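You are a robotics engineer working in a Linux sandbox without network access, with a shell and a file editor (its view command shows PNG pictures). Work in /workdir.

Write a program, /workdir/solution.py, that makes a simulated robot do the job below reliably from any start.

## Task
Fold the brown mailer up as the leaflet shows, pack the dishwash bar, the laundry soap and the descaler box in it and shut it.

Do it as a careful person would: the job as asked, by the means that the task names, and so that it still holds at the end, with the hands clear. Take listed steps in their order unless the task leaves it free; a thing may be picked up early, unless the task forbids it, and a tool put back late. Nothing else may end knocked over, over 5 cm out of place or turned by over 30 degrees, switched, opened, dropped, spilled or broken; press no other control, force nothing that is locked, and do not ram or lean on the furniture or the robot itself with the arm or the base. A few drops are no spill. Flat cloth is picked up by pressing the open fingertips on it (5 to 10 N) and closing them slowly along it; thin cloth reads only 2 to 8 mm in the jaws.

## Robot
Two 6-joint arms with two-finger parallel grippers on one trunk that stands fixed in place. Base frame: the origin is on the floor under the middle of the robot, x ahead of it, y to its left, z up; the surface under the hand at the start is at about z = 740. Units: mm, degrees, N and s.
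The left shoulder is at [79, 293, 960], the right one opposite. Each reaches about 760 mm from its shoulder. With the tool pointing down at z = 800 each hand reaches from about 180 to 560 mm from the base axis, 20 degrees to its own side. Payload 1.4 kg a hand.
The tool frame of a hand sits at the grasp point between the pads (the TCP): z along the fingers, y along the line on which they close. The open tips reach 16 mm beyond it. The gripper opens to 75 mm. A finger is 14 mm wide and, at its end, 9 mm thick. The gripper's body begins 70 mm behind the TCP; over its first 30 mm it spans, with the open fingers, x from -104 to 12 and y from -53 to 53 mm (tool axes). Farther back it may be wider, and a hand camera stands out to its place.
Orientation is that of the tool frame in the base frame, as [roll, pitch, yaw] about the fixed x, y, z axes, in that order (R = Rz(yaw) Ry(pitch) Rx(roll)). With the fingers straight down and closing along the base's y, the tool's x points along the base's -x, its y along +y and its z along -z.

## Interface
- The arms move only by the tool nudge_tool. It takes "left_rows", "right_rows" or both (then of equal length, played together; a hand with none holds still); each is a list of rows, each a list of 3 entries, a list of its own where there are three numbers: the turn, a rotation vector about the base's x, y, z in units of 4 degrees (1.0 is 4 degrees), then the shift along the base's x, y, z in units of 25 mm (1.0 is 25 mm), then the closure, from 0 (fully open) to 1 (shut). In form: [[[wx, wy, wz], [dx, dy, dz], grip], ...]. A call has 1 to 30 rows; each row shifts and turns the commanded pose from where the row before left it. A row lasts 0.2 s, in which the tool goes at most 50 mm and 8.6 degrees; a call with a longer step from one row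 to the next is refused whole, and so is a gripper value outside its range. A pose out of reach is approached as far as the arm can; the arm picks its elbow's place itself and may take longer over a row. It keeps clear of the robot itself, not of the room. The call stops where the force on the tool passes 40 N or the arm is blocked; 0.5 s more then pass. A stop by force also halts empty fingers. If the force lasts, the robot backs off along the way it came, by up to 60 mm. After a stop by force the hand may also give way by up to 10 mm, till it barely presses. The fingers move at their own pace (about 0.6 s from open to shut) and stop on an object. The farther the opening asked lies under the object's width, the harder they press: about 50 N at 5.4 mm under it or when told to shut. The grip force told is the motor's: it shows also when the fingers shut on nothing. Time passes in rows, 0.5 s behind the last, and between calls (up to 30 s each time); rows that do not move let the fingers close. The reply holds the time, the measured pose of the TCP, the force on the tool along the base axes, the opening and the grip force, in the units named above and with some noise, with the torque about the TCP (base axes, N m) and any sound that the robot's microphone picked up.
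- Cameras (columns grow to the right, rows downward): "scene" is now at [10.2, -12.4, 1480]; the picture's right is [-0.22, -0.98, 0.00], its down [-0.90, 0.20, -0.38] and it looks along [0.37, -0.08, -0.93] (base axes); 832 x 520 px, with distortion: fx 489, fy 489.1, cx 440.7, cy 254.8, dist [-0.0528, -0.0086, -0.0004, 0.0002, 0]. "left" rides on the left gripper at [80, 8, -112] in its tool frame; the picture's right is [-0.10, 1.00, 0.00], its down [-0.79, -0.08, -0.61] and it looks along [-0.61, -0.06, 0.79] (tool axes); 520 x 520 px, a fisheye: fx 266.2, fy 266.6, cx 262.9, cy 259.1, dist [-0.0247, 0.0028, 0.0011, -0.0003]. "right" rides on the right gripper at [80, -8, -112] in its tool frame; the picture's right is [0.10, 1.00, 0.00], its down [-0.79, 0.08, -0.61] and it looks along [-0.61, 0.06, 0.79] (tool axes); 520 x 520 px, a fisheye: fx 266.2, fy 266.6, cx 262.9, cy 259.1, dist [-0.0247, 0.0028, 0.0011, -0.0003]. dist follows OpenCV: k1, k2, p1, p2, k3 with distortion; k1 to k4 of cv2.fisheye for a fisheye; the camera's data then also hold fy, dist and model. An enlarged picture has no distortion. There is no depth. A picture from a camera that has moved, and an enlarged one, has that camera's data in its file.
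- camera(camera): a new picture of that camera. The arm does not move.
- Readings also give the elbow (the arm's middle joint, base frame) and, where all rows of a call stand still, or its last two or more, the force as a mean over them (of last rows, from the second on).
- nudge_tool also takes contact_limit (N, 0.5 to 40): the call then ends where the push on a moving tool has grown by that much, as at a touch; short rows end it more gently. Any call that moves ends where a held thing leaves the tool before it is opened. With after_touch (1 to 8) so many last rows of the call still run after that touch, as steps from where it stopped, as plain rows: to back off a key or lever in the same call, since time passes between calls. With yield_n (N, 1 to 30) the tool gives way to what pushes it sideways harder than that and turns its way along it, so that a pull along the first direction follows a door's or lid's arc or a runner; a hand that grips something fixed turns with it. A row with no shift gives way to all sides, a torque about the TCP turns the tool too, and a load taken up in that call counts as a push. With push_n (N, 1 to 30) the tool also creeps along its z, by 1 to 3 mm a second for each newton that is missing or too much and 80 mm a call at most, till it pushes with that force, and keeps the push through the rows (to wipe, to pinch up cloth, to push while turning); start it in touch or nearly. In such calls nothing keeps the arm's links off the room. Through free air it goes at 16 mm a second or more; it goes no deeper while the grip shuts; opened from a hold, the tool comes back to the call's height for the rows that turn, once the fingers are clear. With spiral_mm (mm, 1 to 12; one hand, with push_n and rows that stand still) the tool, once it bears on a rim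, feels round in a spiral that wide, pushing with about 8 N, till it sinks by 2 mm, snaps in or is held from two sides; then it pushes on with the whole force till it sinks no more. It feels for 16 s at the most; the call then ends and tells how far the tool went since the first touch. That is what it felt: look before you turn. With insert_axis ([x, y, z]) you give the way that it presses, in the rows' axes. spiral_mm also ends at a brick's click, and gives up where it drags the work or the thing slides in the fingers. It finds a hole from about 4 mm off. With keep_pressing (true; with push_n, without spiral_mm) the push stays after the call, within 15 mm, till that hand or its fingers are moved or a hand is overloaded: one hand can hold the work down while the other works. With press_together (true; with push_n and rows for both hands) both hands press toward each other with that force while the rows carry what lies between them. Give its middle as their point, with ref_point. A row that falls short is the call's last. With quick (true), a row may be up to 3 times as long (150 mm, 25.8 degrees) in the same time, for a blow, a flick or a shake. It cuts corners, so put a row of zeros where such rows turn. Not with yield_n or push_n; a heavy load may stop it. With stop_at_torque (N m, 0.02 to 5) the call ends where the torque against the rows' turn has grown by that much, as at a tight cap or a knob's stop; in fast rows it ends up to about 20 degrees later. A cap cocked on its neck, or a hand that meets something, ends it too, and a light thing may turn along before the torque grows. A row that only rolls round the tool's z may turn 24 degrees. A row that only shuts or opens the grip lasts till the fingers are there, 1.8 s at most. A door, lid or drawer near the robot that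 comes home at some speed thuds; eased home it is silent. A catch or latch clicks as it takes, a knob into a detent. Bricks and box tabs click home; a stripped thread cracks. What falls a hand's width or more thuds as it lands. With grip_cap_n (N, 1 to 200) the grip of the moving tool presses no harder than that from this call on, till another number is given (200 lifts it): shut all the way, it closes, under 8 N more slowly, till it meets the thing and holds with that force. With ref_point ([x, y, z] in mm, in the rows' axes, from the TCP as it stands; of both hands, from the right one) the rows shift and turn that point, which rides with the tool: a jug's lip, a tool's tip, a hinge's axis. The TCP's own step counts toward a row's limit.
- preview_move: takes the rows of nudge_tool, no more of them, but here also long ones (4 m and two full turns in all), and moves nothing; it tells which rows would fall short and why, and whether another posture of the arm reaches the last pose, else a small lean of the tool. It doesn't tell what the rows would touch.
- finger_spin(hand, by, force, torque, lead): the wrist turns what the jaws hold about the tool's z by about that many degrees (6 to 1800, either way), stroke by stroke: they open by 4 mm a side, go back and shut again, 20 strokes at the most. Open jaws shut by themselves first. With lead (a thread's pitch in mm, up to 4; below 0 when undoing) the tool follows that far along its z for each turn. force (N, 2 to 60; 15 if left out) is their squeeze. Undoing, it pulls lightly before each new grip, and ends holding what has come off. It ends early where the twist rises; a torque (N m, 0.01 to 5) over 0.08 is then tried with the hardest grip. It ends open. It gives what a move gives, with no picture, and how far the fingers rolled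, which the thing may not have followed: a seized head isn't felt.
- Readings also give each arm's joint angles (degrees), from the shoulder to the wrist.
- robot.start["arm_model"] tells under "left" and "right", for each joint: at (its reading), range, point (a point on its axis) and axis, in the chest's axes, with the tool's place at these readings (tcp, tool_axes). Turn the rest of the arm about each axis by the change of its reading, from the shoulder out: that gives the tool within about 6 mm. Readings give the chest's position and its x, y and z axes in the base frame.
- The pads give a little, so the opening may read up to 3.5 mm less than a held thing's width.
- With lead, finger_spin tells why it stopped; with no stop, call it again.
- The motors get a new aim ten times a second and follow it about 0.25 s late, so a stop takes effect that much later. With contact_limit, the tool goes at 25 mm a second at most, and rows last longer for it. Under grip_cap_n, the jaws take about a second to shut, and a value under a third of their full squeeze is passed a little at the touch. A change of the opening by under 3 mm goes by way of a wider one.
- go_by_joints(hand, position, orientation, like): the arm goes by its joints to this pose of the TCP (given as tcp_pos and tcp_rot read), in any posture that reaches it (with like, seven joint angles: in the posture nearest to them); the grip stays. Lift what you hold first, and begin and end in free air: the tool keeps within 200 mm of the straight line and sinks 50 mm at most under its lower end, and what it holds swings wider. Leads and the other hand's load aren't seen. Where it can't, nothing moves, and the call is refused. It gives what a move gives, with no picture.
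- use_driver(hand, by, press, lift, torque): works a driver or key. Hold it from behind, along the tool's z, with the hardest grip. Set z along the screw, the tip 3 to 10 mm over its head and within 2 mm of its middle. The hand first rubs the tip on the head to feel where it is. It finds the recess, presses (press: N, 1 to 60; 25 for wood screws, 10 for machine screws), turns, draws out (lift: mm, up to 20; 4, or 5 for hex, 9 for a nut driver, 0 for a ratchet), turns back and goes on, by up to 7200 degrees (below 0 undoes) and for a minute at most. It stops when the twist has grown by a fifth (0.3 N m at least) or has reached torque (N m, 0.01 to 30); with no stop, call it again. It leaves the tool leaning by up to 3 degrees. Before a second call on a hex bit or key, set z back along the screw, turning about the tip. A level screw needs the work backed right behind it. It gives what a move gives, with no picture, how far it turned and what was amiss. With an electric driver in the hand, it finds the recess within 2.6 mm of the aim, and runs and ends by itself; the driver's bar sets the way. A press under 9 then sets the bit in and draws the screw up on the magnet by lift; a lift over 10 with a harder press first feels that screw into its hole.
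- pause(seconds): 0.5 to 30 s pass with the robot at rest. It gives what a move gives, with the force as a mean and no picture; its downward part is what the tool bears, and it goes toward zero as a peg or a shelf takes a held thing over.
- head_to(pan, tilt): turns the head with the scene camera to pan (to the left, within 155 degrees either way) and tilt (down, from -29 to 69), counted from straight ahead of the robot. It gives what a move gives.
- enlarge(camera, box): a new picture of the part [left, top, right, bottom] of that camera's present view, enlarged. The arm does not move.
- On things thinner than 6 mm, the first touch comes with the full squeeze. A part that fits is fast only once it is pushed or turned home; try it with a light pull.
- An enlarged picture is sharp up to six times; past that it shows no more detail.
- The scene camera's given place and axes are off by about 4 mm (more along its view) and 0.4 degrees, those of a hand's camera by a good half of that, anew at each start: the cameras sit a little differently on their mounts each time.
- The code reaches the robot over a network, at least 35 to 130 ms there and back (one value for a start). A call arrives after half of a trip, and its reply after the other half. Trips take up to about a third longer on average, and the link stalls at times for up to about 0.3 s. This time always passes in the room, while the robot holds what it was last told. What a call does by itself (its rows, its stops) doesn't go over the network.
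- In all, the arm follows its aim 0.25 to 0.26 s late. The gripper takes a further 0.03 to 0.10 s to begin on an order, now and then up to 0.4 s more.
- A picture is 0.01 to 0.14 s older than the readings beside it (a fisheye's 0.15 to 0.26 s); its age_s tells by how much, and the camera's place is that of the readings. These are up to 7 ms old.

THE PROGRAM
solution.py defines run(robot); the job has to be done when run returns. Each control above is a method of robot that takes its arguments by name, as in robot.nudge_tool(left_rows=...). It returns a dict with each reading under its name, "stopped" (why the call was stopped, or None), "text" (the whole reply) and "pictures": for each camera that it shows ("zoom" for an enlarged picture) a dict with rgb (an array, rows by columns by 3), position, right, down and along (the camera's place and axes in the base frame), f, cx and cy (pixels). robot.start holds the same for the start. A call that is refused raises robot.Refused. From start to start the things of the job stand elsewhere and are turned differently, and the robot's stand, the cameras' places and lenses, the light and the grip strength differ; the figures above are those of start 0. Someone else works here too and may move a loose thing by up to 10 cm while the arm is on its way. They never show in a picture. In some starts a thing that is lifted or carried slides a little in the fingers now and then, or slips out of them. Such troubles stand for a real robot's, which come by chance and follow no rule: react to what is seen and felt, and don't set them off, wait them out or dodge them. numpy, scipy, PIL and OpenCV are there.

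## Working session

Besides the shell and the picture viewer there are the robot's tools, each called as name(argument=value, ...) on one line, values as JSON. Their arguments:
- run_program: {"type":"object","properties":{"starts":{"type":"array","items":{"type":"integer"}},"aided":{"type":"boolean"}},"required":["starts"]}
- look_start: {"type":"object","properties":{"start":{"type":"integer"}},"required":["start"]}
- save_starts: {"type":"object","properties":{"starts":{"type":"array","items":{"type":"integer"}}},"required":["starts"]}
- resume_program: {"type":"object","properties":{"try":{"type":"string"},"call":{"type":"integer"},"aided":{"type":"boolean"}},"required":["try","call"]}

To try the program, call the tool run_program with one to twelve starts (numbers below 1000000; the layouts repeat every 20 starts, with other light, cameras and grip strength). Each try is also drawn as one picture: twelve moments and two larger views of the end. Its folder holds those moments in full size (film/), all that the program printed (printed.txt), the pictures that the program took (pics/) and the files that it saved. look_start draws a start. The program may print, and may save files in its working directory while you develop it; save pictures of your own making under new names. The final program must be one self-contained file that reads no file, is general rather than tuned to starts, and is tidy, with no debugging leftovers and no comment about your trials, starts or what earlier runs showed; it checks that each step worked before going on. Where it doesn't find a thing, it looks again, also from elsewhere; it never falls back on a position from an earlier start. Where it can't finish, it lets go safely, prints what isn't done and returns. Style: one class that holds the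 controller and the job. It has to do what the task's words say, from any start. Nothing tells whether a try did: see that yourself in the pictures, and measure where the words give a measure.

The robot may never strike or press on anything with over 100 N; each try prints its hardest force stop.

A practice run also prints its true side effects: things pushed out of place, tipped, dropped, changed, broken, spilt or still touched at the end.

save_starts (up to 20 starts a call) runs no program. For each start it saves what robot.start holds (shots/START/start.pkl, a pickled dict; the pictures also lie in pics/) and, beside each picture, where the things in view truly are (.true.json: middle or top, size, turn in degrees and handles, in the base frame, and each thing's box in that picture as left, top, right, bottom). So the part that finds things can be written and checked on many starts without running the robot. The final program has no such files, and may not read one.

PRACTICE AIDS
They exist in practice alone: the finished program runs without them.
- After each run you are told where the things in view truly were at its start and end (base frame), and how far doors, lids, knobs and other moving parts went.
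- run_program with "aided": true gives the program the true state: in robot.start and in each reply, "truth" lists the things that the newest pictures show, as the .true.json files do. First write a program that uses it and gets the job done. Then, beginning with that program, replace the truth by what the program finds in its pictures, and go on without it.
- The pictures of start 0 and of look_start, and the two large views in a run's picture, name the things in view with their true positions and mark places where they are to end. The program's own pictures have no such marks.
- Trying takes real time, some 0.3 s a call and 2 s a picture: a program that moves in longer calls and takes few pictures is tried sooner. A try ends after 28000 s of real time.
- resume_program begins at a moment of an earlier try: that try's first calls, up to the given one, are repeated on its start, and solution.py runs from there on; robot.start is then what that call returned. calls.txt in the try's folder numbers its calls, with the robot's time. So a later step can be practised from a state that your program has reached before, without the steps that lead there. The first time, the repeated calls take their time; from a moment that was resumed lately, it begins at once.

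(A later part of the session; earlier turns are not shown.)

run_program(starts=[57,26,27,31,33,34,35,38], aided=true)

```text
start 57: the program ran to its end; ended at 812 s after 533 calls; force stops 0; side effects: none; picture: runs/124_start57/film.png
truly, at the start (base frame, mm): brown mailer middle [333.0, -169.0, 741.0], turned -89.0 degrees; dishwash bar middle [358.0, 175.0, 752.0], turned -110.0 degrees; brown mailer inside top [337.0, -169.0, 743.0], turned -89.0 degrees; laundry soap middle [439.0, 151.0, 752.0], turned -107.0 degrees; descaler box middle [520.0, 127.0, 752.0], turned -103.0 degrees; bath cleaner card middle [296.0, 524.0, 778.0], turned -90.0 degrees; brown mailer front wall middle [235.0, -170.0, 741.0], turned to 0.0 degrees (shut 90.0, open 0.0); shelf divider middle [360.0, 347.0, 775.0], turned 0.0 degrees; shelf divider middle [410.0, 347.0, 775.0], turned 0.0 degrees; floor wash card middle [296.0, 636.0, 778.0], turned -90.0 degrees; brown mailer back wall middle [431.0, -168.0, 741.0], turned to -0.0 degrees (shut 90.0, open 0.0); brown mailer left front ear middle [234.0, -35.0, 741.0], turned to 0.0 degrees (shut 90.0, open 0.0); brown mailer left outer wall middle [331.0, -29.0, 741.0], turned to 0.0 degrees (shut 90.0, open 0.0); brown mailer right front ear middle [238.0, -305.0, 741.0], turned to 0.0 degrees (shut 90.0, open 0.0); brown mailer right outer wall middle [334.0, -309.0, 741.0], turned to 0.0 degrees (shut 90.0, open 0.0); brown mailer left wall top middle [331.0, 6.0, 741.0], turned to 0.0 degrees (shut 90.0, open 0.0)
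truly, at the end (base frame, mm): brown mailer middle [340.0, -97.0, 741.0], turned -109.0 degrees; dishwash bar middle [320.0, -153.0, 751.0], turned 162.0 degrees; brown mailer inside top [344.0, -98.0, 743.0], turned -109.0 degrees; laundry soap middle [340.0, -105.0, 751.0], turned 162.0 degrees; descaler box middle [360.0, -41.0, 751.0], turned 163.0 degrees; bath cleaner card middle [296.0, 524.0, 778.0], turned -90.0 degrees; shelf divider middle [360.0, 347.0, 775.0], turned 0.0 degrees; floor wash card middle [296.0, 636.0, 778.0], turned -90.0 degrees; shelf divider middle [410.0, 347.0, 775.0], turned 0.0 degrees; shelf divider middle [460.0, 347.0, 775.0], turned 0.0 degrees; card holder middle [295.0, 692.0, 750.0], turned -90.0 degrees; brown mailer right wall top middle [307.0, -197.0, 805.0], turned to 88.8 degrees (shut 90.0, open 0.0); divider holder middle [460.0, 347.0, 750.0], turned -90.0 degrees; shelf divider middle [510.0, 347.0, 775.0], turned 0.0 degrees; brown mailer right outer wall middle [306.0, -200.0, 773.0], turned to 89.5 degrees (shut 90.0, open 0.0); brown mailer right lid wing middle [313.0, -191.0, 779.0], turned to 89.6 degrees (shut 90.0, open 0.0)
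truly, parts that move: brown mailer front wall turns from 90 (shut) to 0 (open) degrees: 0 at the start, 0 to 145.2 on the way, 87.1 at the end; brown mailer back wall turns from 90 (shut) to 0 (open) degrees: -0 at the start, -0.1 to 146.7 on the way, 87.2 at the end; brown mailer left front ear turns from 90 (shut) to 0 (open) degrees: 0 at the start, -24.1 to 163.7 on the way, 89.6 at the end; brown mailer left outer wall turns from 90 (shut) to 0 (open) degrees: 0 at the start, -0.5 to 90.4 on the way, 89.6 at the end; brown mailer right front ear turns from 90 (shut) to 0 (open) degrees: 0 at the start, -24.1 to 154.7 on the way, 89.6 at the end; brown mailer right outer wall turns from 90 (shut) to 0 (open) degrees: 0 at the start, 0 to 90.5 on the way, 89.5 at the end; brown mailer left wall top turns from 90 (shut) to 0 (open) degrees: 0 at the start, 0 to 99.4 on the way, 84.2 at the end; brown mailer right inner wall turns from 90 (shut) to 0 (open) degrees: 0 at the start, -0.1 to 111.8 on the way, 90.5 at the end
[ready 25] [wr 66 95/94] [wl 93 95/96] [z 122 73/74 -69/-70] [start 154 26/26] [front 174 85/85] [lfe 198 96/97] [lbe 222 90/91] [rfe 246 92/92] [rbe 270 94/93 64/64 78/78] [stood 292 43/44 86/86] (stop 306 slid) (stop 308 slid) (stop 309 slid) (stop 310 slid) ( 318 heard: click, click) [right 328 83/88 97/91] [second 349 40/42] (stop 363 slid) ( 377 heard: click, click) [left 383 83/84 97/95] [packed 451] [lid 470 -3/-5] [tuck 497 67/69] [shut 533 92/95 87/87]

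start 26: the program ran to its end; ended at 807 s after 545 calls; force stops 1, the hardest at 40 N; side effects: none; picture: runs/124_start26/film.png
truly, at the start (base frame, mm): brown mailer middle [282.0, -136.0, 741.0], turned -116.0 degrees; dishwash bar middle [270.0, 276.0, 752.0], turned -108.0 degrees; brown mailer inside top [286.0, -137.0, 743.0], turned -116.0 degrees; laundry soap middle [352.0, 254.0, 752.0], turned -105.0 degrees; descaler box middle [434.0, 232.0, 752.0], turned -102.0 degrees; picking tray middle [352.0, 254.0, 745.0], turned -105.0 degrees; brown mailer front wall middle [194.0, -93.0, 741.0], turned to 0.0 degrees (shut 90.0, open 0.0); brown mailer left front ear middle [253.0, 28.0, 741.0], turned to -0.0 degrees (shut 90.0, open 0.0); brown mailer left outer wall middle [343.0, -10.0, 741.0], turned to 0.0 degrees (shut 90.0, open 0.0); brown mailer left inner wall middle [373.0, 53.0, 741.0], turned to 0.0 degrees (shut 90.0, open 0.0); brown mailer left wall top middle [358.0, 22.0, 741.0], turned to 0.0 degrees (shut 90.0, open 0.0); brown mailer back wall middle [370.0, -178.0, 741.0], turned to -0.0 degrees (shut 90.0, open 0.0); brown mailer left back ear middle [428.0, -56.0, 741.0], turned to 0.0 degrees (shut 90.0, open 0.0); brown mailer right front ear middle [136.0, -215.0, 741.0], turned to -0.0 degrees (shut 90.0, open 0.0); shelf divider middle [360.0, 447.0, 775.0], turned 0.0 degrees; shelf divider middle [310.0, 447.0, 775.0], turned 0.0 degrees
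truly, at the end (base frame, mm): brown mailer middle [318.0, -87.0, 741.0], turned -110.0 degrees; dishwash bar middle [296.0, -146.0, 751.0], turned 160.0 degrees; brown mailer inside top [322.0, -88.0, 743.0], turned -110.0 degrees; laundry soap middle [319.0, -97.0, 751.0], turned 163.0 degrees; descaler box middle [341.0, -33.0, 751.0], turned 161.0 degrees; shelf divider middle [260.0, 447.0, 775.0], turned 0.0 degrees; shelf divider middle [310.0, 447.0, 775.0], turned 0.0 degrees; shelf divider middle [360.0, 447.0, 775.0], turned 0.0 degrees; shelf divider middle [410.0, 447.0, 775.0], turned 0.0 degrees; divider holder middle [360.0, 447.0, 750.0], turned -90.0 degrees; shelf divider middle [460.0, 447.0, 775.0], turned 0.0 degrees; brown mailer right wall top middle [282.0, -186.0, 805.0], turned to 89.2 degrees (shut 90.0, open 0.0); picking tray middle [352.0, 254.0, 745.0], turned -105.0 degrees; brown mailer right outer wall middle [281.0, -189.0, 773.0], turned to 89.5 degrees (shut 90.0, open 0.0); brown mailer right lid wing middle [287.0, -179.0, 779.0], turned to 89.2 degrees (shut 90.0, open 0.0); brown mailer right inner wall middle [283.0, -182.0, 774.0], turned to 90.1 degrees (shut 90.0, open 0.0)
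truly, parts that move: brown mailer front wall turns from 90 (shut) to 0 (open) degrees: 0 at the start, 0 to 146.8 on the way, 87.4 at the end; brown mailer left front ear turns from 90 (shut) to 0 (open) degrees: -0 at the start, -27.9 to 156.6 on the way, 89.6 at the end; brown mailer left outer wall turns from 90 (shut) to 0 (open) degrees: 0 at the start, 0 to 90.5 on the way, 89.6 at the end; brown mailer left inner wall turns from 90 (shut) to 0 (open) degrees: 0 at the start, 0 to 111.1 on the way, 92.7 at the end; brown mailer left wall top turns from 90 (shut) to 0 (open) degrees: 0 at the start, 0 to 99.1 on the way, 86.7 at the end; brown mailer back wall turns from 90 (shut) to 0 (open) degrees: -0 at the start, -0.1 to 144.6 on the way, 88.2 at the end; brown mailer left back ear turns from 90 (shut) to 0 (open) degrees: 0 at the start, -18.8 to 158.4 on the way, 89.6 at the end; brown mailer right front ear turns from 90 (shut) to 0 (open) degrees: -0 at the start, -27.9 to 158.7 on the way, 89.6 at the end
[ready 25] [wr 77 94/93] [wl 104 97/97] [z 133 73/73 -69/-70] [start 165 24/24] (stop 175 row 16 (right hand): the force on the t) [front 186 86/86] [lfe 210 92/93] [lbe 234 94/94] [rfe 258 94/94] [rbe 282 94/93 61/62 78/78] [stood 304 43/44 87/87] (stop 319 slid) ( 327 heard: click, click) [right 337 83/91 97/88] [second 358 43/44] (stop 372 slid) (stop 374 slid) ( 387 heard: click, click) [left 393 83/87 97/92] [packed 462] [lid 481 -5/-6] [tuck 508 66/67] [shut 545 91/94 87/88]

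start 27: the program ran to its end; ended at 814 s after 535 calls; force stops 0; side effects: none; picture: runs/124_start27/film.png
truly, at the start (base frame, mm): brown mailer middle [284.0, -142.0, 741.0], turned -83.0 degrees; dishwash bar middle [263.0, 218.0, 752.0], turned -104.0 degrees; brown mailer inside top [288.0, -142.0, 743.0], turned -83.0 degrees; laundry soap middle [346.0, 203.0, 752.0], turned -100.0 degrees; descaler box middle [430.0, 188.0, 752.0], turned -97.0 degrees; brown mailer left outer wall middle [268.0, -3.0, 741.0], turned to 0.0 degrees (shut 90.0, open 0.0); picking tray middle [346.0, 203.0, 745.0], turned -100.0 degrees; brown mailer left wall top middle [264.0, 31.0, 741.0], turned to 0.0 degrees (shut 90.0, open 0.0); brown mailer left front ear middle [173.0, -19.0, 741.0], turned to -0.0 degrees (shut 90.0, open 0.0); brown mailer left back ear middle [365.0, 3.0, 741.0], turned to 0.0 degrees (shut 90.0, open 0.0); brown mailer left inner wall middle [260.0, 66.0, 741.0], turned to 0.0 degrees (shut 90.0, open 0.0); brown mailer front wall middle [187.0, -153.0, 741.0], turned to 0.0 degrees (shut 90.0, open 0.0); brown mailer back wall middle [382.0, -131.0, 741.0], turned to -0.0 degrees (shut 90.0, open 0.0); brown mailer left lid wing middle [465.0, 0.0, 741.0], turned to 0.0 degrees (shut 90.0, open 0.0); brown mailer lid middle [477.0, -120.0, 741.0], turned to 0.0 degrees (shut 90.0, open 0.0); brown mailer right outer wall middle [300.0, -281.0, 741.0], turned to 0.0 degrees (shut 90.0, open 0.0)
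truly, at the end (base frame, mm): brown mailer middle [347.0, -92.0, 741.0], turned -111.0 degrees; dishwash bar middle [322.0, -150.0, 751.0], turned 161.0 degrees; brown mailer inside top [351.0, -94.0, 743.0], turned -111.0 degrees; laundry soap middle [346.0, -93.0, 751.0], turned 159.0 degrees; descaler box middle [371.0, -37.0, 751.0], turned 159.0 degrees; shelf divider middle [260.0, 447.0, 775.0], turned 0.0 degrees; shelf divider middle [310.0, 447.0, 775.0], turned 0.0 degrees; shelf divider middle [360.0, 447.0, 775.0], turned 0.0 degrees; shelf divider middle [410.0, 447.0, 775.0], turned 0.0 degrees; divider holder middle [360.0, 447.0, 750.0], turned -90.0 degrees; shelf divider middle [460.0, 447.0, 775.0], turned 0.0 degrees; brown mailer right wall top middle [310.0, -191.0, 804.0], turned to 92.1 degrees (shut 90.0, open 0.0); brown mailer right outer wall middle [308.0, -194.0, 773.0], turned to 89.5 degrees (shut 90.0, open 0.0); brown mailer right lid wing middle [317.0, -185.0, 778.0], turned to 89.3 degrees (shut 90.0, open 0.0); brown mailer right inner wall middle [311.0, -187.0, 773.0], turned to 87.3 degrees (shut 90.0, open 0.0); brown mailer right front ear middle [274.0, -177.0, 773.0], turned to 89.6 degrees (shut 90.0, open 0.0)
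truly, parts that move: brown mailer left outer wall turns from 90 (shut) to 0 (open) degrees: 0 at the start, 0 to 90.4 on the way, 89.6 at the end; brown mailer left wall top turns from 90 (shut) to 0 (open) degrees: 0 at the start, 0 to 99.6 on the way, 79.8 at the end; brown mailer left front ear turns from 90 (shut) to 0 (open) degrees: -0 at the start, -28.4 to 152.1 on the way, 89.6 at the end; brown mailer left back ear turns from 90 (shut) to 0 (open) degrees: 0 at the start, -21.3 to 156.1 on the way, 89.6 at the end; brown mailer left inner wall turns from 90 (shut) to 0 (open) degrees: 0 at the start, 0 to 112 on the way, 99.4 at the end; brown mailer front wall turns from 90 (shut) to 0 (open) degrees: 0 at the start, 0 to 147.2 on the way, 87.6 at the end; brown mailer back wall turns from 90 (shut) to 0 (open) degrees: -0 at the start, -0.1 to 145.6 on the way, 86.1 at the end; brown mailer left lid wing turns from 90 (shut) to 0 (open) degrees: 0 at the start, 0 to 172 on the way, 91.7 at the end
[ready 25] [wr 67 94/94] [wl 95 92/92] [z 125 73/73 -70/-71] [start 157 26/26] [front 178 87/87] [lfe 202 89/90] [lbe 226 92/92] [rfe 250 92/92] [rbe 274 92/91 64/65 78/78] [stood 296 42/43 87/87] ( 316 heard: click, click) [right 328 83/93 97/86] [second 349 40/42] ( 376 heard: click, click) [left 382 83/80 97/100] [packed 447] [lid 466 -5/-5] [tuck 493 66/68] [shut 535 91/96 87/86]

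start 31: the program ran to its end; ended at 856 s after 559 calls; force stops 1, the hardest at 40 N; side effects: none; picture: runs/124_start31/film.png
truly, at the start (base frame, mm): brown mailer middle [285.0, -186.0, 741.0], turned -88.0 degrees; dishwash bar middle [494.0, 184.0, 752.0], turned 74.0 degrees; brown mailer inside top [289.0, -186.0, 743.0], turned -88.0 degrees; laundry soap middle [411.0, 202.0, 752.0], turned 78.0 degrees; descaler box middle [328.0, 220.0, 752.0], turned 81.0 degrees; picking tray middle [411.0, 202.0, 745.0], turned 78.0 degrees; brown mailer left outer wall middle [280.0, -46.0, 741.0], turned to 0.0 degrees (shut 90.0, open 0.0); brown mailer back wall middle [383.0, -182.0, 741.0], turned to -0.0 degrees (shut 90.0, open 0.0); brown mailer left inner wall middle [277.0, 23.0, 741.0], turned to 0.0 degrees (shut 90.0, open 0.0); brown mailer left back ear middle [377.0, -47.0, 741.0], turned to 0.0 degrees (shut 90.0, open 0.0); brown mailer left wall top middle [278.0, -11.0, 741.0], turned to 0.0 degrees (shut 90.0, open 0.0); shelf divider middle [360.0, 397.0, 775.0], turned 0.0 degrees; brown mailer front wall middle [188.0, -190.0, 741.0], turned to 0.0 degrees (shut 90.0, open 0.0); brown mailer left front ear middle [183.0, -55.0, 741.0], turned to -0.0 degrees (shut 90.0, open 0.0); shelf divider middle [310.0, 397.0, 775.0], turned 0.0 degrees; shelf divider middle [410.0, 397.0, 775.0], turned 0.0 degrees
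truly, at the end (base frame, mm): brown mailer middle [337.0, -99.0, 741.0], turned -111.0 degrees; dishwash bar middle [313.0, -159.0, 751.0], turned -19.0 degrees; brown mailer inside top [341.0, -100.0, 743.0], turned -111.0 degrees; laundry soap middle [331.0, -110.0, 751.0], turned -19.0 degrees; descaler box middle [353.0, -45.0, 751.0], turned -20.0 degrees; shelf divider middle [310.0, 397.0, 775.0], turned 0.0 degrees; bath cleaner card middle [246.0, 574.0, 778.0], turned -90.0 degrees; shelf divider middle [360.0, 397.0, 775.0], turned 0.0 degrees; shelf divider middle [410.0, 397.0, 775.0], turned 0.0 degrees; divider holder middle [410.0, 397.0, 750.0], turned -90.0 degrees; shelf divider middle [460.0, 397.0, 775.0], turned 0.0 degrees; floor wash card middle [246.0, 686.0, 778.0], turned -90.0 degrees; shelf divider middle [510.0, 397.0, 775.0], turned 0.0 degrees; brown mailer right wall top middle [300.0, -197.0, 805.0], turned to 80.5 degrees (shut 90.0, open 0.0); card holder middle [245.0, 742.0, 750.0], turned -90.0 degrees; brown mailer right outer wall middle [299.0, -200.0, 773.0], turned to 89.6 degrees (shut 90.0, open 0.0)
truly, parts that move: brown mailer left outer wall turns from 90 (shut) to 0 (open) degrees: 0 at the start, 0 to 90.4 on the way, 89.6 at the end; brown mailer back wall turns from 90 (shut) to 0 (open) degrees: -0 at the start, -0.1 to 145.6 on the way, 85.5 at the end; brown mailer left inner wall turns from 90 (shut) to 0 (open) degrees: 0 at the start, 0 to 111.3 on the way, 98.3 at the end; brown mailer left back ear turns from 90 (shut) to 0 (open) degrees: 0 at the start, -20.7 to 152.1 on the way, 89.6 at the end; brown mailer left wall top turns from 90 (shut) to 0 (open) degrees: 0 at the start, 0 to 99.6 on the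 way, 80.9 at the end; brown mailer front wall turns from 90 (shut) to 0 (open) degrees: 0 at the start, 0 to 147.9 on the way, 87 at the end; brown mailer left front ear turns from 90 (shut) to 0 (open) degrees: -0 at the start, -31.6 to 164.4 on the way, 89.6 at the end; brown mailer right inner wall turns from 90 (shut) to 0 (open) degrees: 0 at the start, 0 to 112 on the way, 98.7 at the end
[ready 25] [wr 66 95/95] [wl 93 94/94] [z 123 73/73 -69/-70] [start 155 26/26] (stop 165 row 8 (right hand): the force on the to) [front 176 87/87] [lfe 200 96/98] [lbe 224 90/90] [rfe 248 93/93] [rbe 272 94/93 64/65 79/79] [stood 294 45/46 86/86] ( 316 heard: click, click) [right 326 83/80 97/99] [second 347 40/42] (stop 361 slid) (stop 363 slid) ( 376 heard: click, click) [left 382 83/80 97/99] (stop 415 slid) 
 418 packed ! the laundry soap has slipped out of the jaws
[packed 471] [lid 490 -4/-4] [tuck 517 65/66] [shut 559 92/96 87/86]

start 33: the program ran to its end; ended at 798 s after 534 calls; force stops 2, the hardest at 40 N; side effects: none; picture: runs/124_start33/film.png
truly, at the start (base frame, mm): brown mailer middle [332.0, -107.0, 741.0], turned -83.0 degrees; dishwash bar middle [513.0, 208.0, 752.0], turned 72.0 degrees; brown mailer inside top [336.0, -106.0, 743.0], turned -83.0 degrees; laundry soap middle [431.0, 230.0, 752.0], turned 75.0 degrees; descaler box middle [349.0, 252.0, 752.0], turned 78.0 degrees; brown mailer front wall middle [235.0, -118.0, 741.0], turned to 0.0 degrees (shut 90.0, open 0.0); brown mailer back wall middle [430.0, -95.0, 741.0], turned to -0.0 degrees (shut 90.0, open 0.0); brown mailer left outer wall middle [315.0, 32.0, 741.0], turned to 0.0 degrees (shut 90.0, open 0.0); brown mailer right outer wall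 middle [349.0, -246.0, 741.0], turned to 0.0 degrees (shut 90.0, open 0.0); brown mailer left inner wall middle [307.0, 101.0, 741.0], turned to 0.0 degrees (shut 90.0, open 0.0); brown mailer left front ear middle [220.0, 16.0, 741.0], turned to -0.0 degrees (shut 90.0, open 0.0); brown mailer right front ear middle [252.0, -252.0, 741.0], turned to -0.0 degrees (shut 90.0, open 0.0); brown mailer left wall top middle [311.0, 67.0, 741.0], turned to 0.0 degrees (shut 90.0, open 0.0); brown mailer left back ear middle [412.0, 39.0, 741.0], turned to 0.0 degrees (shut 90.0, open 0.0); brown mailer right back ear middle [444.0, -229.0, 741.0], turned to 0.0 degrees (shut 90.0, open 0.0); brown mailer right wall top middle [353.0, -280.0, 741.0], turned to 0.0 degrees (shut 90.0, open 0.0)
truly, at the end (base frame, mm): brown mailer middle [354.0, -100.0, 741.0], turned -114.0 degrees; dishwash bar middle [331.0, -155.0, 751.0], turned -24.0 degrees; brown mailer inside top [357.0, -102.0, 743.0], turned -114.0 degrees; laundry soap middle [352.0, -108.0, 751.0], turned -24.0 degrees; descaler box middle [378.0, -45.0, 751.0], turned -23.0 degrees; shelf divider middle [310.0, 397.0, 775.0], turned 0.0 degrees; bath cleaner card middle [246.0, 574.0, 778.0], turned -90.0 degrees; shelf divider middle [360.0, 397.0, 775.0], turned 0.0 degrees; shelf divider middle [410.0, 397.0, 775.0], turned 0.0 degrees; divider holder middle [410.0, 397.0, 750.0], turned -90.0 degrees; shelf divider middle [460.0, 397.0, 775.0], turned 0.0 degrees; shelf divider middle [510.0, 397.0, 775.0], turned 0.0 degrees; brown mailer right wall top middle [311.0, -196.0, 804.0], turned to 92.4 degrees (shut 90.0, open 0.0); brown mailer right outer wall middle [309.0, -199.0, 773.0], turned to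 89.5 degrees (shut 90.0, open 0.0); brown mailer right lid wing middle [319.0, -190.0, 778.0], turned to 93.0 degrees (shut 90.0, open 0.0); brown mailer right inner wall middle [312.0, -193.0, 773.0], turned to 86.9 degrees (shut 90.0, open 0.0)
truly, parts that move: brown mailer front wall turns from 90 (shut) to 0 (open) degrees: 0 at the start, 0 to 147.1 on the way, 86.8 at the end; brown mailer back wall turns from 90 (shut) to 0 (open) degrees: -0 at the start, -0.1 to 145.1 on the way, 85.8 at the end; brown mailer left outer wall turns from 90 (shut) to 0 (open) degrees: 0 at the start, -0.2 to 90.4 on the way, 89.5 at the end; brown mailer right outer wall turns from 90 (shut) to 0 (open) degrees: 0 at the start, 0 to 90.5 on the way, 89.5 at the end; brown mailer left inner wall turns from 90 (shut) to 0 (open) degrees: 0 at the start, 0 to 111.8 on the way, 88.4 at the end; brown mailer left front ear turns from 90 (shut) to 0 (open) degrees: -0 at the start, -27.9 to 153.9 on the way, 89.6 at the end; brown mailer right front ear turns from 90 (shut) to 0 (open) degrees: -0 at the start, -27.9 to 156.1 on the way, 89.6 at the end; brown mailer left wall top turns from 90 (shut) to 0 (open) degrees: 0 at the start, 0 to 99.5 on the way, 90.9 at the end
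[ready 25] [wr 67 94/94] [wl 94 94/94] [z 123 72/73 -69/-70] [start 155 24/24] (stop 165 row 10 (right hand): the force on the t) (stop 166 row 10 (right hand): the force on the t) [front 177 87/86] [lfe 201 90/91] [lbe 225 92/91] [rfe 249 92/93] [rbe 273 94/94 62/64 80/80] [stood 295 45/46 87/86] ( 317 heard: click, click) [right 327 83/92 97/88] [second 348 40/43] (stop 361 slid) (stop 363 slid) (stop 365 slid) ( 378 heard: click, click) [left 384 83/92 97/88] [packed 450] [lid 469 -4/-4] [tuck 496 67/68] [shut 534 93/96 87/86]

start 34: the program ran to its end; ended at 831 s after 555 calls; force stops 0; side effects: none; picture: runs/124_start34/film.png
truly, at the start (base frame, mm): brown mailer middle [324.0, -141.0, 741.0], turned -85.0 degrees; dishwash bar middle [511.0, 231.0, 752.0], turned 101.0 degrees; brown mailer inside top [328.0, -141.0, 743.0], turned -85.0 degrees; laundry soap middle [428.0, 210.0, 752.0], turned 104.0 degrees; descaler box middle [346.0, 189.0, 752.0], turned 107.0 degrees; brown mailer front wall middle [227.0, -150.0, 741.0], turned to 0.0 degrees (shut 90.0, open 0.0); brown mailer left front ear middle [216.0, -15.0, 741.0], turned to -0.0 degrees (shut 90.0, open 0.0); brown mailer left outer wall middle [312.0, -2.0, 741.0], turned to 0.0 degrees (shut 90.0, open 0.0); brown mailer left wall top middle [309.0, 33.0, 741.0], turned to 0.0 degrees (shut 90.0, open 0.0); brown mailer left inner wall middle [306.0, 67.0, 741.0], turned to 0.0 degrees (shut 90.0, open 0.0); brown mailer back wall middle [422.0, -133.0, 741.0], turned to -0.0 degrees (shut 90.0, open 0.0); brown mailer left back ear middle [409.0, 2.0, 741.0], turned to 0.0 degrees (shut 90.0, open 0.0); picking tray middle [428.0, 210.0, 745.0], turned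 104.0 degrees; brown mailer right front ear middle [239.0, -284.0, 741.0], turned to -0.0 degrees (shut 90.0, open 0.0); brown mailer right outer wall middle [336.0, -281.0, 741.0], turned to 0.0 degrees (shut 90.0, open 0.0); shelf divider middle [310.0, 397.0, 775.0], turned 0.0 degrees
truly, at the end (base frame, mm): brown mailer middle [338.0, -91.0, 741.0], turned -110.0 degrees; dishwash bar middle [317.0, -145.0, 751.0], turned -19.0 degrees; brown mailer inside top [342.0, -92.0, 743.0], turned -110.0 degrees; laundry soap middle [339.0, -101.0, 751.0], turned 163.0 degrees; descaler box middle [359.0, -33.0, 751.0], turned 160.0 degrees; bath cleaner card middle [246.0, 574.0, 778.0], turned -90.0 degrees; shelf divider middle [310.0, 397.0, 775.0], turned 0.0 degrees; shelf divider middle [360.0, 397.0, 775.0], turned 0.0 degrees; shelf divider middle [410.0, 397.0, 775.0], turned 0.0 degrees; floor wash card middle [246.0, 686.0, 778.0], turned -90.0 degrees; divider holder middle [410.0, 397.0, 750.0], turned -90.0 degrees; shelf divider middle [460.0, 397.0, 775.0], turned 0.0 degrees; shelf divider middle [510.0, 397.0, 775.0], turned 0.0 degrees; brown mailer right wall top middle [303.0, -190.0, 804.0], turned to 91.3 degrees (shut 90.0, open 0.0); card holder middle [245.0, 742.0, 750.0], turned -90.0 degrees; brown mailer right outer wall middle [302.0, -193.0, 773.0], turned to 89.5 degrees (shut 90.0, open 0.0)
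truly, parts that move: brown mailer front wall turns from 90 (shut) to 0 (open) degrees: 0 at the start, 0 to 145.9 on the way, 87.3 at the end; brown mailer left front ear turns from 90 (shut) to 0 (open) degrees: -0 at the start, -26.3 to 164.4 on the way, 89.6 at the end; brown mailer left outer wall turns from 90 (shut) to 0 (open) degrees: 0 at the start, 0 to 90.5 on the way, 89.5 at the end; brown mailer left wall top turns from 90 (shut) to 0 (open) degrees: 0 at the start, 0 to 99.1 on the way, 92.3 at the end; brown mailer left inner wall turns from 90 (shut) to 0 (open) degrees: 0 at the start, 0 to 109.9 on the way, 87 at the end; brown mailer back wall turns from 90 (shut) to 0 (open) degrees: -0 at the start, -0 to 147.1 on the way, 86.2 at the end; brown mailer left back ear turns from 90 (shut) to 0 (open) degrees: 0 at the start, -25.2 to 157.5 on the way, 89.6 at the end; brown mailer right front ear turns from 90 (shut) to 0 (open) degrees: -0 at the start, -26.3 to 152.6 on the way, 89.6 at the end
[ready 25] [wr 66 95/94] [wl 93 93/93] [z 124 74/75 -69/-70] [start 156 25/25] [front 176 86/86] [lfe 200 96/98] [lbe 224 93/94] [rfe 248 90/90] [rbe 272 96/95 66/66 86/86] [stood 294 43/44 87/86] (stop 309 slid) (stop 311 slid) ( 318 heard: click, click) [right 328 83/93 97/86] [second 349 42/43] (stop 363 slid) (stop 365 slid) ( 378 heard: click, click) [left 384 83/93 97/86] (stop 396 slid) 
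 398 packed ! the dishwash bar has slipped out of the jaws
[packed 472] [lid 491 -3/-5] [tuck 518 67/69] [shut 555 92/96 87/86]

start 35: the program ran to its end; ended at 773 s after 518 calls; force stops 0; side effects: none; picture: runs/124_start35/film.png
truly, at the start (base frame, mm): brown mailer middle [320.0, -86.0, 741.0], turned -60.0 degrees; dishwash bar middle [274.0, 273.0, 752.0], turned -105.0 degrees; brown mailer inside top [323.0, -84.0, 743.0], turned -60.0 degrees; laundry soap middle [357.0, 256.0, 752.0], turned -102.0 degrees; descaler box middle [440.0, 239.0, 752.0], turned -98.0 degrees; brown mailer left outer wall middle [251.0, 36.0, 741.0], turned to 0.0 degrees (shut 90.0, open 0.0); brown mailer front wall middle [235.0, -134.0, 741.0], turned to 0.0 degrees (shut 90.0, open 0.0); brown mailer left front ear middle [169.0, -16.0, 741.0], turned to -0.0 degrees (shut 90.0, open 0.0); brown mailer left wall top middle [234.0, 67.0, 741.0], turned to 0.0 degrees (shut 90.0, open 0.0); brown mailer back wall middle [405.0, -37.0, 741.0], turned to -0.0 degrees (shut 90.0, open 0.0); brown mailer left back ear middle [337.0, 79.0, 741.0], turned to 0.0 degrees (shut 90.0, open 0.0); brown mailer left inner wall middle [217.0, 96.0, 741.0], turned to 0.0 degrees (shut 90.0, open 0.0); picking tray middle [357.0, 256.0, 745.0], turned -102.0 degrees; brown mailer right outer wall middle [389.0, -207.0, 741.0], turned to 0.0 degrees (shut 90.0, open 0.0); brown mailer right front ear middle [302.0, -251.0, 741.0], turned to -0.0 degrees (shut 90.0, open 0.0); shelf divider middle [310.0, 447.0, 775.0], turned 0.0 degrees
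truly, at the end (base frame, mm): brown mailer middle [335.0, -83.0, 741.0], turned -109.0 degrees; dishwash bar middle [317.0, -141.0, 751.0], turned 162.0 degrees; brown mailer inside top [339.0, -84.0, 743.0], turned -109.0 degrees; laundry soap middle [330.0, -94.0, 751.0], turned 161.0 degrees; descaler box middle [354.0, -28.0, 751.0], turned 161.0 degrees; shelf divider middle [310.0, 447.0, 775.0], turned 0.0 degrees; shelf divider middle [360.0, 447.0, 775.0], turned 0.0 degrees; bath cleaner card middle [246.0, 624.0, 778.0], turned -90.0 degrees; shelf divider middle [410.0, 447.0, 775.0], turned 0.0 degrees; divider holder middle [410.0, 447.0, 750.0], turned -90.0 degrees; shelf divider middle [460.0, 447.0, 775.0], turned 0.0 degrees; shelf divider middle [510.0, 447.0, 775.0], turned 0.0 degrees; brown mailer right wall top middle [302.0, -183.0, 805.0], turned to 90.3 degrees (shut 90.0, open 0.0); picking tray middle [357.0, 256.0, 745.0], turned -102.0 degrees; brown mailer right outer wall middle [301.0, -186.0, 773.0], turned to 89.5 degrees (shut 90.0, open 0.0); brown mailer right inner wall middle [303.0, -179.0, 773.0], turned to 89.1 degrees (shut 90.0, open 0.0)
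truly, parts that move: brown mailer left outer wall turns from 90 (shut) to 0 (open) degrees: 0 at the start, 0 to 90.4 on the way, 89.6 at the end; brown mailer front wall turns from 90 (shut) to 0 (open) degrees: 0 at the start, 0 to 147.5 on the way, 87.8 at the end; brown mailer left front ear turns from 90 (shut) to 0 (open) degrees: -0 at the start, -29.6 to 151.8 on the way, 89.6 at the end; brown mailer left wall top turns from 90 (shut) to 0 (open) degrees: 0 at the start, 0 to 99.7 on the way, 91.8 at the end; brown mailer back wall turns from 90 (shut) to 0 (open) degrees: -0 at the start, -0.1 to 151.3 on the way, 87.6 at the end; brown mailer left back ear turns from 90 (shut) to 0 (open) degrees: 0 at the start, -37.9 to 161.6 on the way, 89.6 at the end; brown mailer left inner wall turns from 90 (shut) to 0 (open) degrees: 0 at the start, 0 to 111.6 on the way, 87.5 at the end; brown mailer right outer wall turns from 90 (shut) to 0 (open) degrees: 0 at the start, 0 to 90.5 on the way, 89.5 at the end
[ready 25] [wr 52 97/96] [wl 79 94/94] [z 108 76/76 -70/-70] [start 140 25/25] [front 161 87/87] [lfe 185 89/90] [lbe 209 96/96] [rfe 233 93/93] [rbe 257 96/95 66/67 79/79] [stood 279 43/44 88/88] (stop 294 slid) ( 302 heard: click, click) [right 312 83/93 97/86] [second 333 43/44] ( 360 heard: click, click) [left 366 83/92 97/87] [packed 436] [lid 455 -7/-8] [tuck 482 67/69] [shut 518 92/94 87/88]

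start 38: the program ran to its end; ended at 803 s after 530 calls; force stops 1, the hardest at 40 N; side effects: none; picture: runs/124_start38/film.png
truly, at the start (base frame, mm): brown mailer middle [266.0, -117.0, 741.0], turned -72.0 degrees; dishwash bar middle [509.0, 225.0, 752.0], turned 76.0 degrees; brown mailer inside top [270.0, -115.0, 743.0], turned -72.0 degrees; laundry soap middle [426.0, 241.0, 752.0], turned 79.0 degrees; descaler box middle [342.0, 257.0, 752.0], turned 83.0 degrees; brown mailer left outer wall middle [224.0, 17.0, 741.0], turned to 0.0 degrees (shut 90.0, open 0.0); brown mailer back wall middle [360.0, -87.0, 741.0], turned to -0.0 degrees (shut 90.0, open 0.0); brown mailer front wall middle [173.0, -146.0, 741.0], turned to 0.0 degrees (shut 90.0, open 0.0); brown mailer left inner wall middle [203.0, 83.0, 741.0], turned to 0.0 degrees (shut 90.0, open 0.0); brown mailer left back ear middle [318.0, 41.0, 741.0], turned to 0.0 degrees (shut 90.0, open 0.0); brown mailer left wall top middle [214.0, 50.0, 741.0], turned to 0.0 degrees (shut 90.0, open 0.0); brown mailer left front ear middle [134.0, -17.0, 741.0], turned to -0.0 degrees (shut 90.0, open 0.0); picking tray middle [426.0, 241.0, 745.0], turned 79.0 degrees; brown mailer right outer wall middle [309.0, -250.0, 741.0], turned to 0.0 degrees (shut 90.0, open 0.0); brown mailer left lid wing middle [417.0, 58.0, 741.0], turned to 0.0 degrees (shut 90.0, open 0.0); brown mailer lid middle [452.0, -58.0, 741.0], turned to 0.0 degrees (shut 90.0, open 0.0)
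truly, at the end (base frame, mm): brown mailer middle [323.0, -90.0, 741.0], turned -110.0 degrees; dishwash bar middle [300.0, -145.0, 751.0], turned -18.0 degrees; brown mailer inside top [327.0, -91.0, 743.0], turned -110.0 degrees; laundry soap middle [315.0, -95.0, 751.0], turned -20.0 degrees; descaler box middle [345.0, -34.0, 751.0], turned -20.0 degrees; shelf divider middle [260.0, 447.0, 775.0], turned 0.0 degrees; shelf divider middle [310.0, 447.0, 775.0], turned 0.0 degrees; shelf divider middle [360.0, 447.0, 775.0], turned 0.0 degrees; shelf divider middle [410.0, 447.0, 775.0], turned 0.0 degrees; divider holder middle [360.0, 447.0, 750.0], turned -90.0 degrees; shelf divider middle [460.0, 447.0, 775.0], turned 0.0 degrees; brown mailer right wall top middle [287.0, -189.0, 804.0], turned to 91.9 degrees (shut 90.0, open 0.0); brown mailer right outer wall middle [286.0, -192.0, 773.0], turned to 89.6 degrees (shut 90.0, open 0.0); brown mailer right inner wall middle [289.0, -185.0, 773.0], turned to 87.4 degrees (shut 90.0, open 0.0); brown mailer right lid wing middle [294.0, -181.0, 779.0], turned to 94.3 degrees (shut 90.0, open 0.0); brown mailer right front ear middle [252.0, -176.0, 773.0], turned to 89.6 degrees (shut 90.0, open 0.0)
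truly, parts that move: brown mailer left outer wall turns from 90 (shut) to 0 (open) degrees: 0 at the start, 0 to 90.4 on the way, 89.6 at the end; brown mailer back wall turns from 90 (shut) to 0 (open) degrees: -0 at the start, -0.1 to 146 on the way, 87.6 at the end; brown mailer front wall turns from 90 (shut) to 0 (open) degrees: 0 at the start, 0 to 147.4 on the way, 88 at the end; brown mailer left inner wall turns from 90 (shut) to 0 (open) degrees: 0 at the start, 0 to 111.2 on the way, 93.3 at the end; brown mailer left back ear turns from 90 (shut) to 0 (open) degrees: 0 at the start, -21.8 to 154.2 on the way, 89.6 at the end; brown mailer left wall top turns from 90 (shut) to 0 (open) degrees: 0 at the start, 0 to 99.2 on the way, 86 at the end; brown mailer left front ear turns from 90 (shut) to 0 (open) degrees: -0 at the start, -29.4 to 152.4 on the way, 89.6 at the end; brown mailer right outer wall turns from 90 (shut) to 0 (open) degrees: 0 at the start, 0 to 90.5 on the way, 89.6 at the end
[ready 25] [wr 65 96/95] [wl 92 94/94] [z 121 72/73 -70/-70] [start 153 25/26] (stop 163 row 11 (right hand): the force on the t) [front 174 87/87] [lfe 198 89/90] [lbe 222 92/92] [rfe 246 95/95] [rbe 270 95/94 63/65 77/77] [stood 292 42/43 83/83] (stop 307 slid) ( 314 heard: click, click) [right 325 83/93 97/86] [second 346 42/43] (stop 361 slid) ( 374 heard: click, click) [left 380 83/86 97/93] [packed 446] [lid 465 -5/-6] [tuck 492 66/68] [shut 530 92/94 87/88]
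```

```bash
cd /workdir && ls && cat final.py && python3 final.py tmp/clean.py && wc -l tmp/clean.py
```

```text
build.py
cal.py
cal2.py
coll.py
dev
dry.py
ed.py
final.py
kin.py
lg.py
mont.py
notes.py
pics
plan.py
runs
scan.py
shots
show.sh
solution.py
src
start0
t_find.py
tipcal.py
tmp
tools.py
tv.py
vis.py
# assembles the clean program from src/ into the file named on the command line
import glob,re,sys,ast
parts=[open(f).read().rstrip('\n') for f in sorted(glob.glob('src/[a-e]_*.py'))]
s=parts[0]+'\n\n\n'+'\n\n'.join(p.strip('\n') for p in parts[1:])+'\n\n\ndef run(robot):\n    MailerPacker(robot).do_job()\n'
s=re.sub(r'; ?self\.note\(.*\)$','',s,flags=re.M)
assert 'note(' not in s, [l for l in s.split('\n') if 'note(' in l]
ast.parse(s); open(sys.argv[1],'w').write(s)
L=s.split('\n'); print(len(L),'lines; long:',[(i+1,len(l)) for i,l in enumerate(L) if len(l)>120])
names=set(re.findall(r'def (\w+)',s))|set(re.findall(r'^([A-Z_]+) =',s,flags=re.M))
print('unused:',[n for n in names if len(re.findall(r'\b'+n+r'\b',s))<2])
1706 lines; long: [(266, 131), (306, 126), (309, 122), (541, 122), (763, 132), (834, 128), (886, 125), (887, 141), (975, 125), (1034, 123), (1125, 135), (1129, 127), (1156, 133), (1159, 125), (1271, 143), (1526, 128), (1572, 125), (1609, 123), (1617, 126), (1649, 134), (1659, 132)]
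unused: ['__init__', 'run']
1705 tmp/clean.py
```

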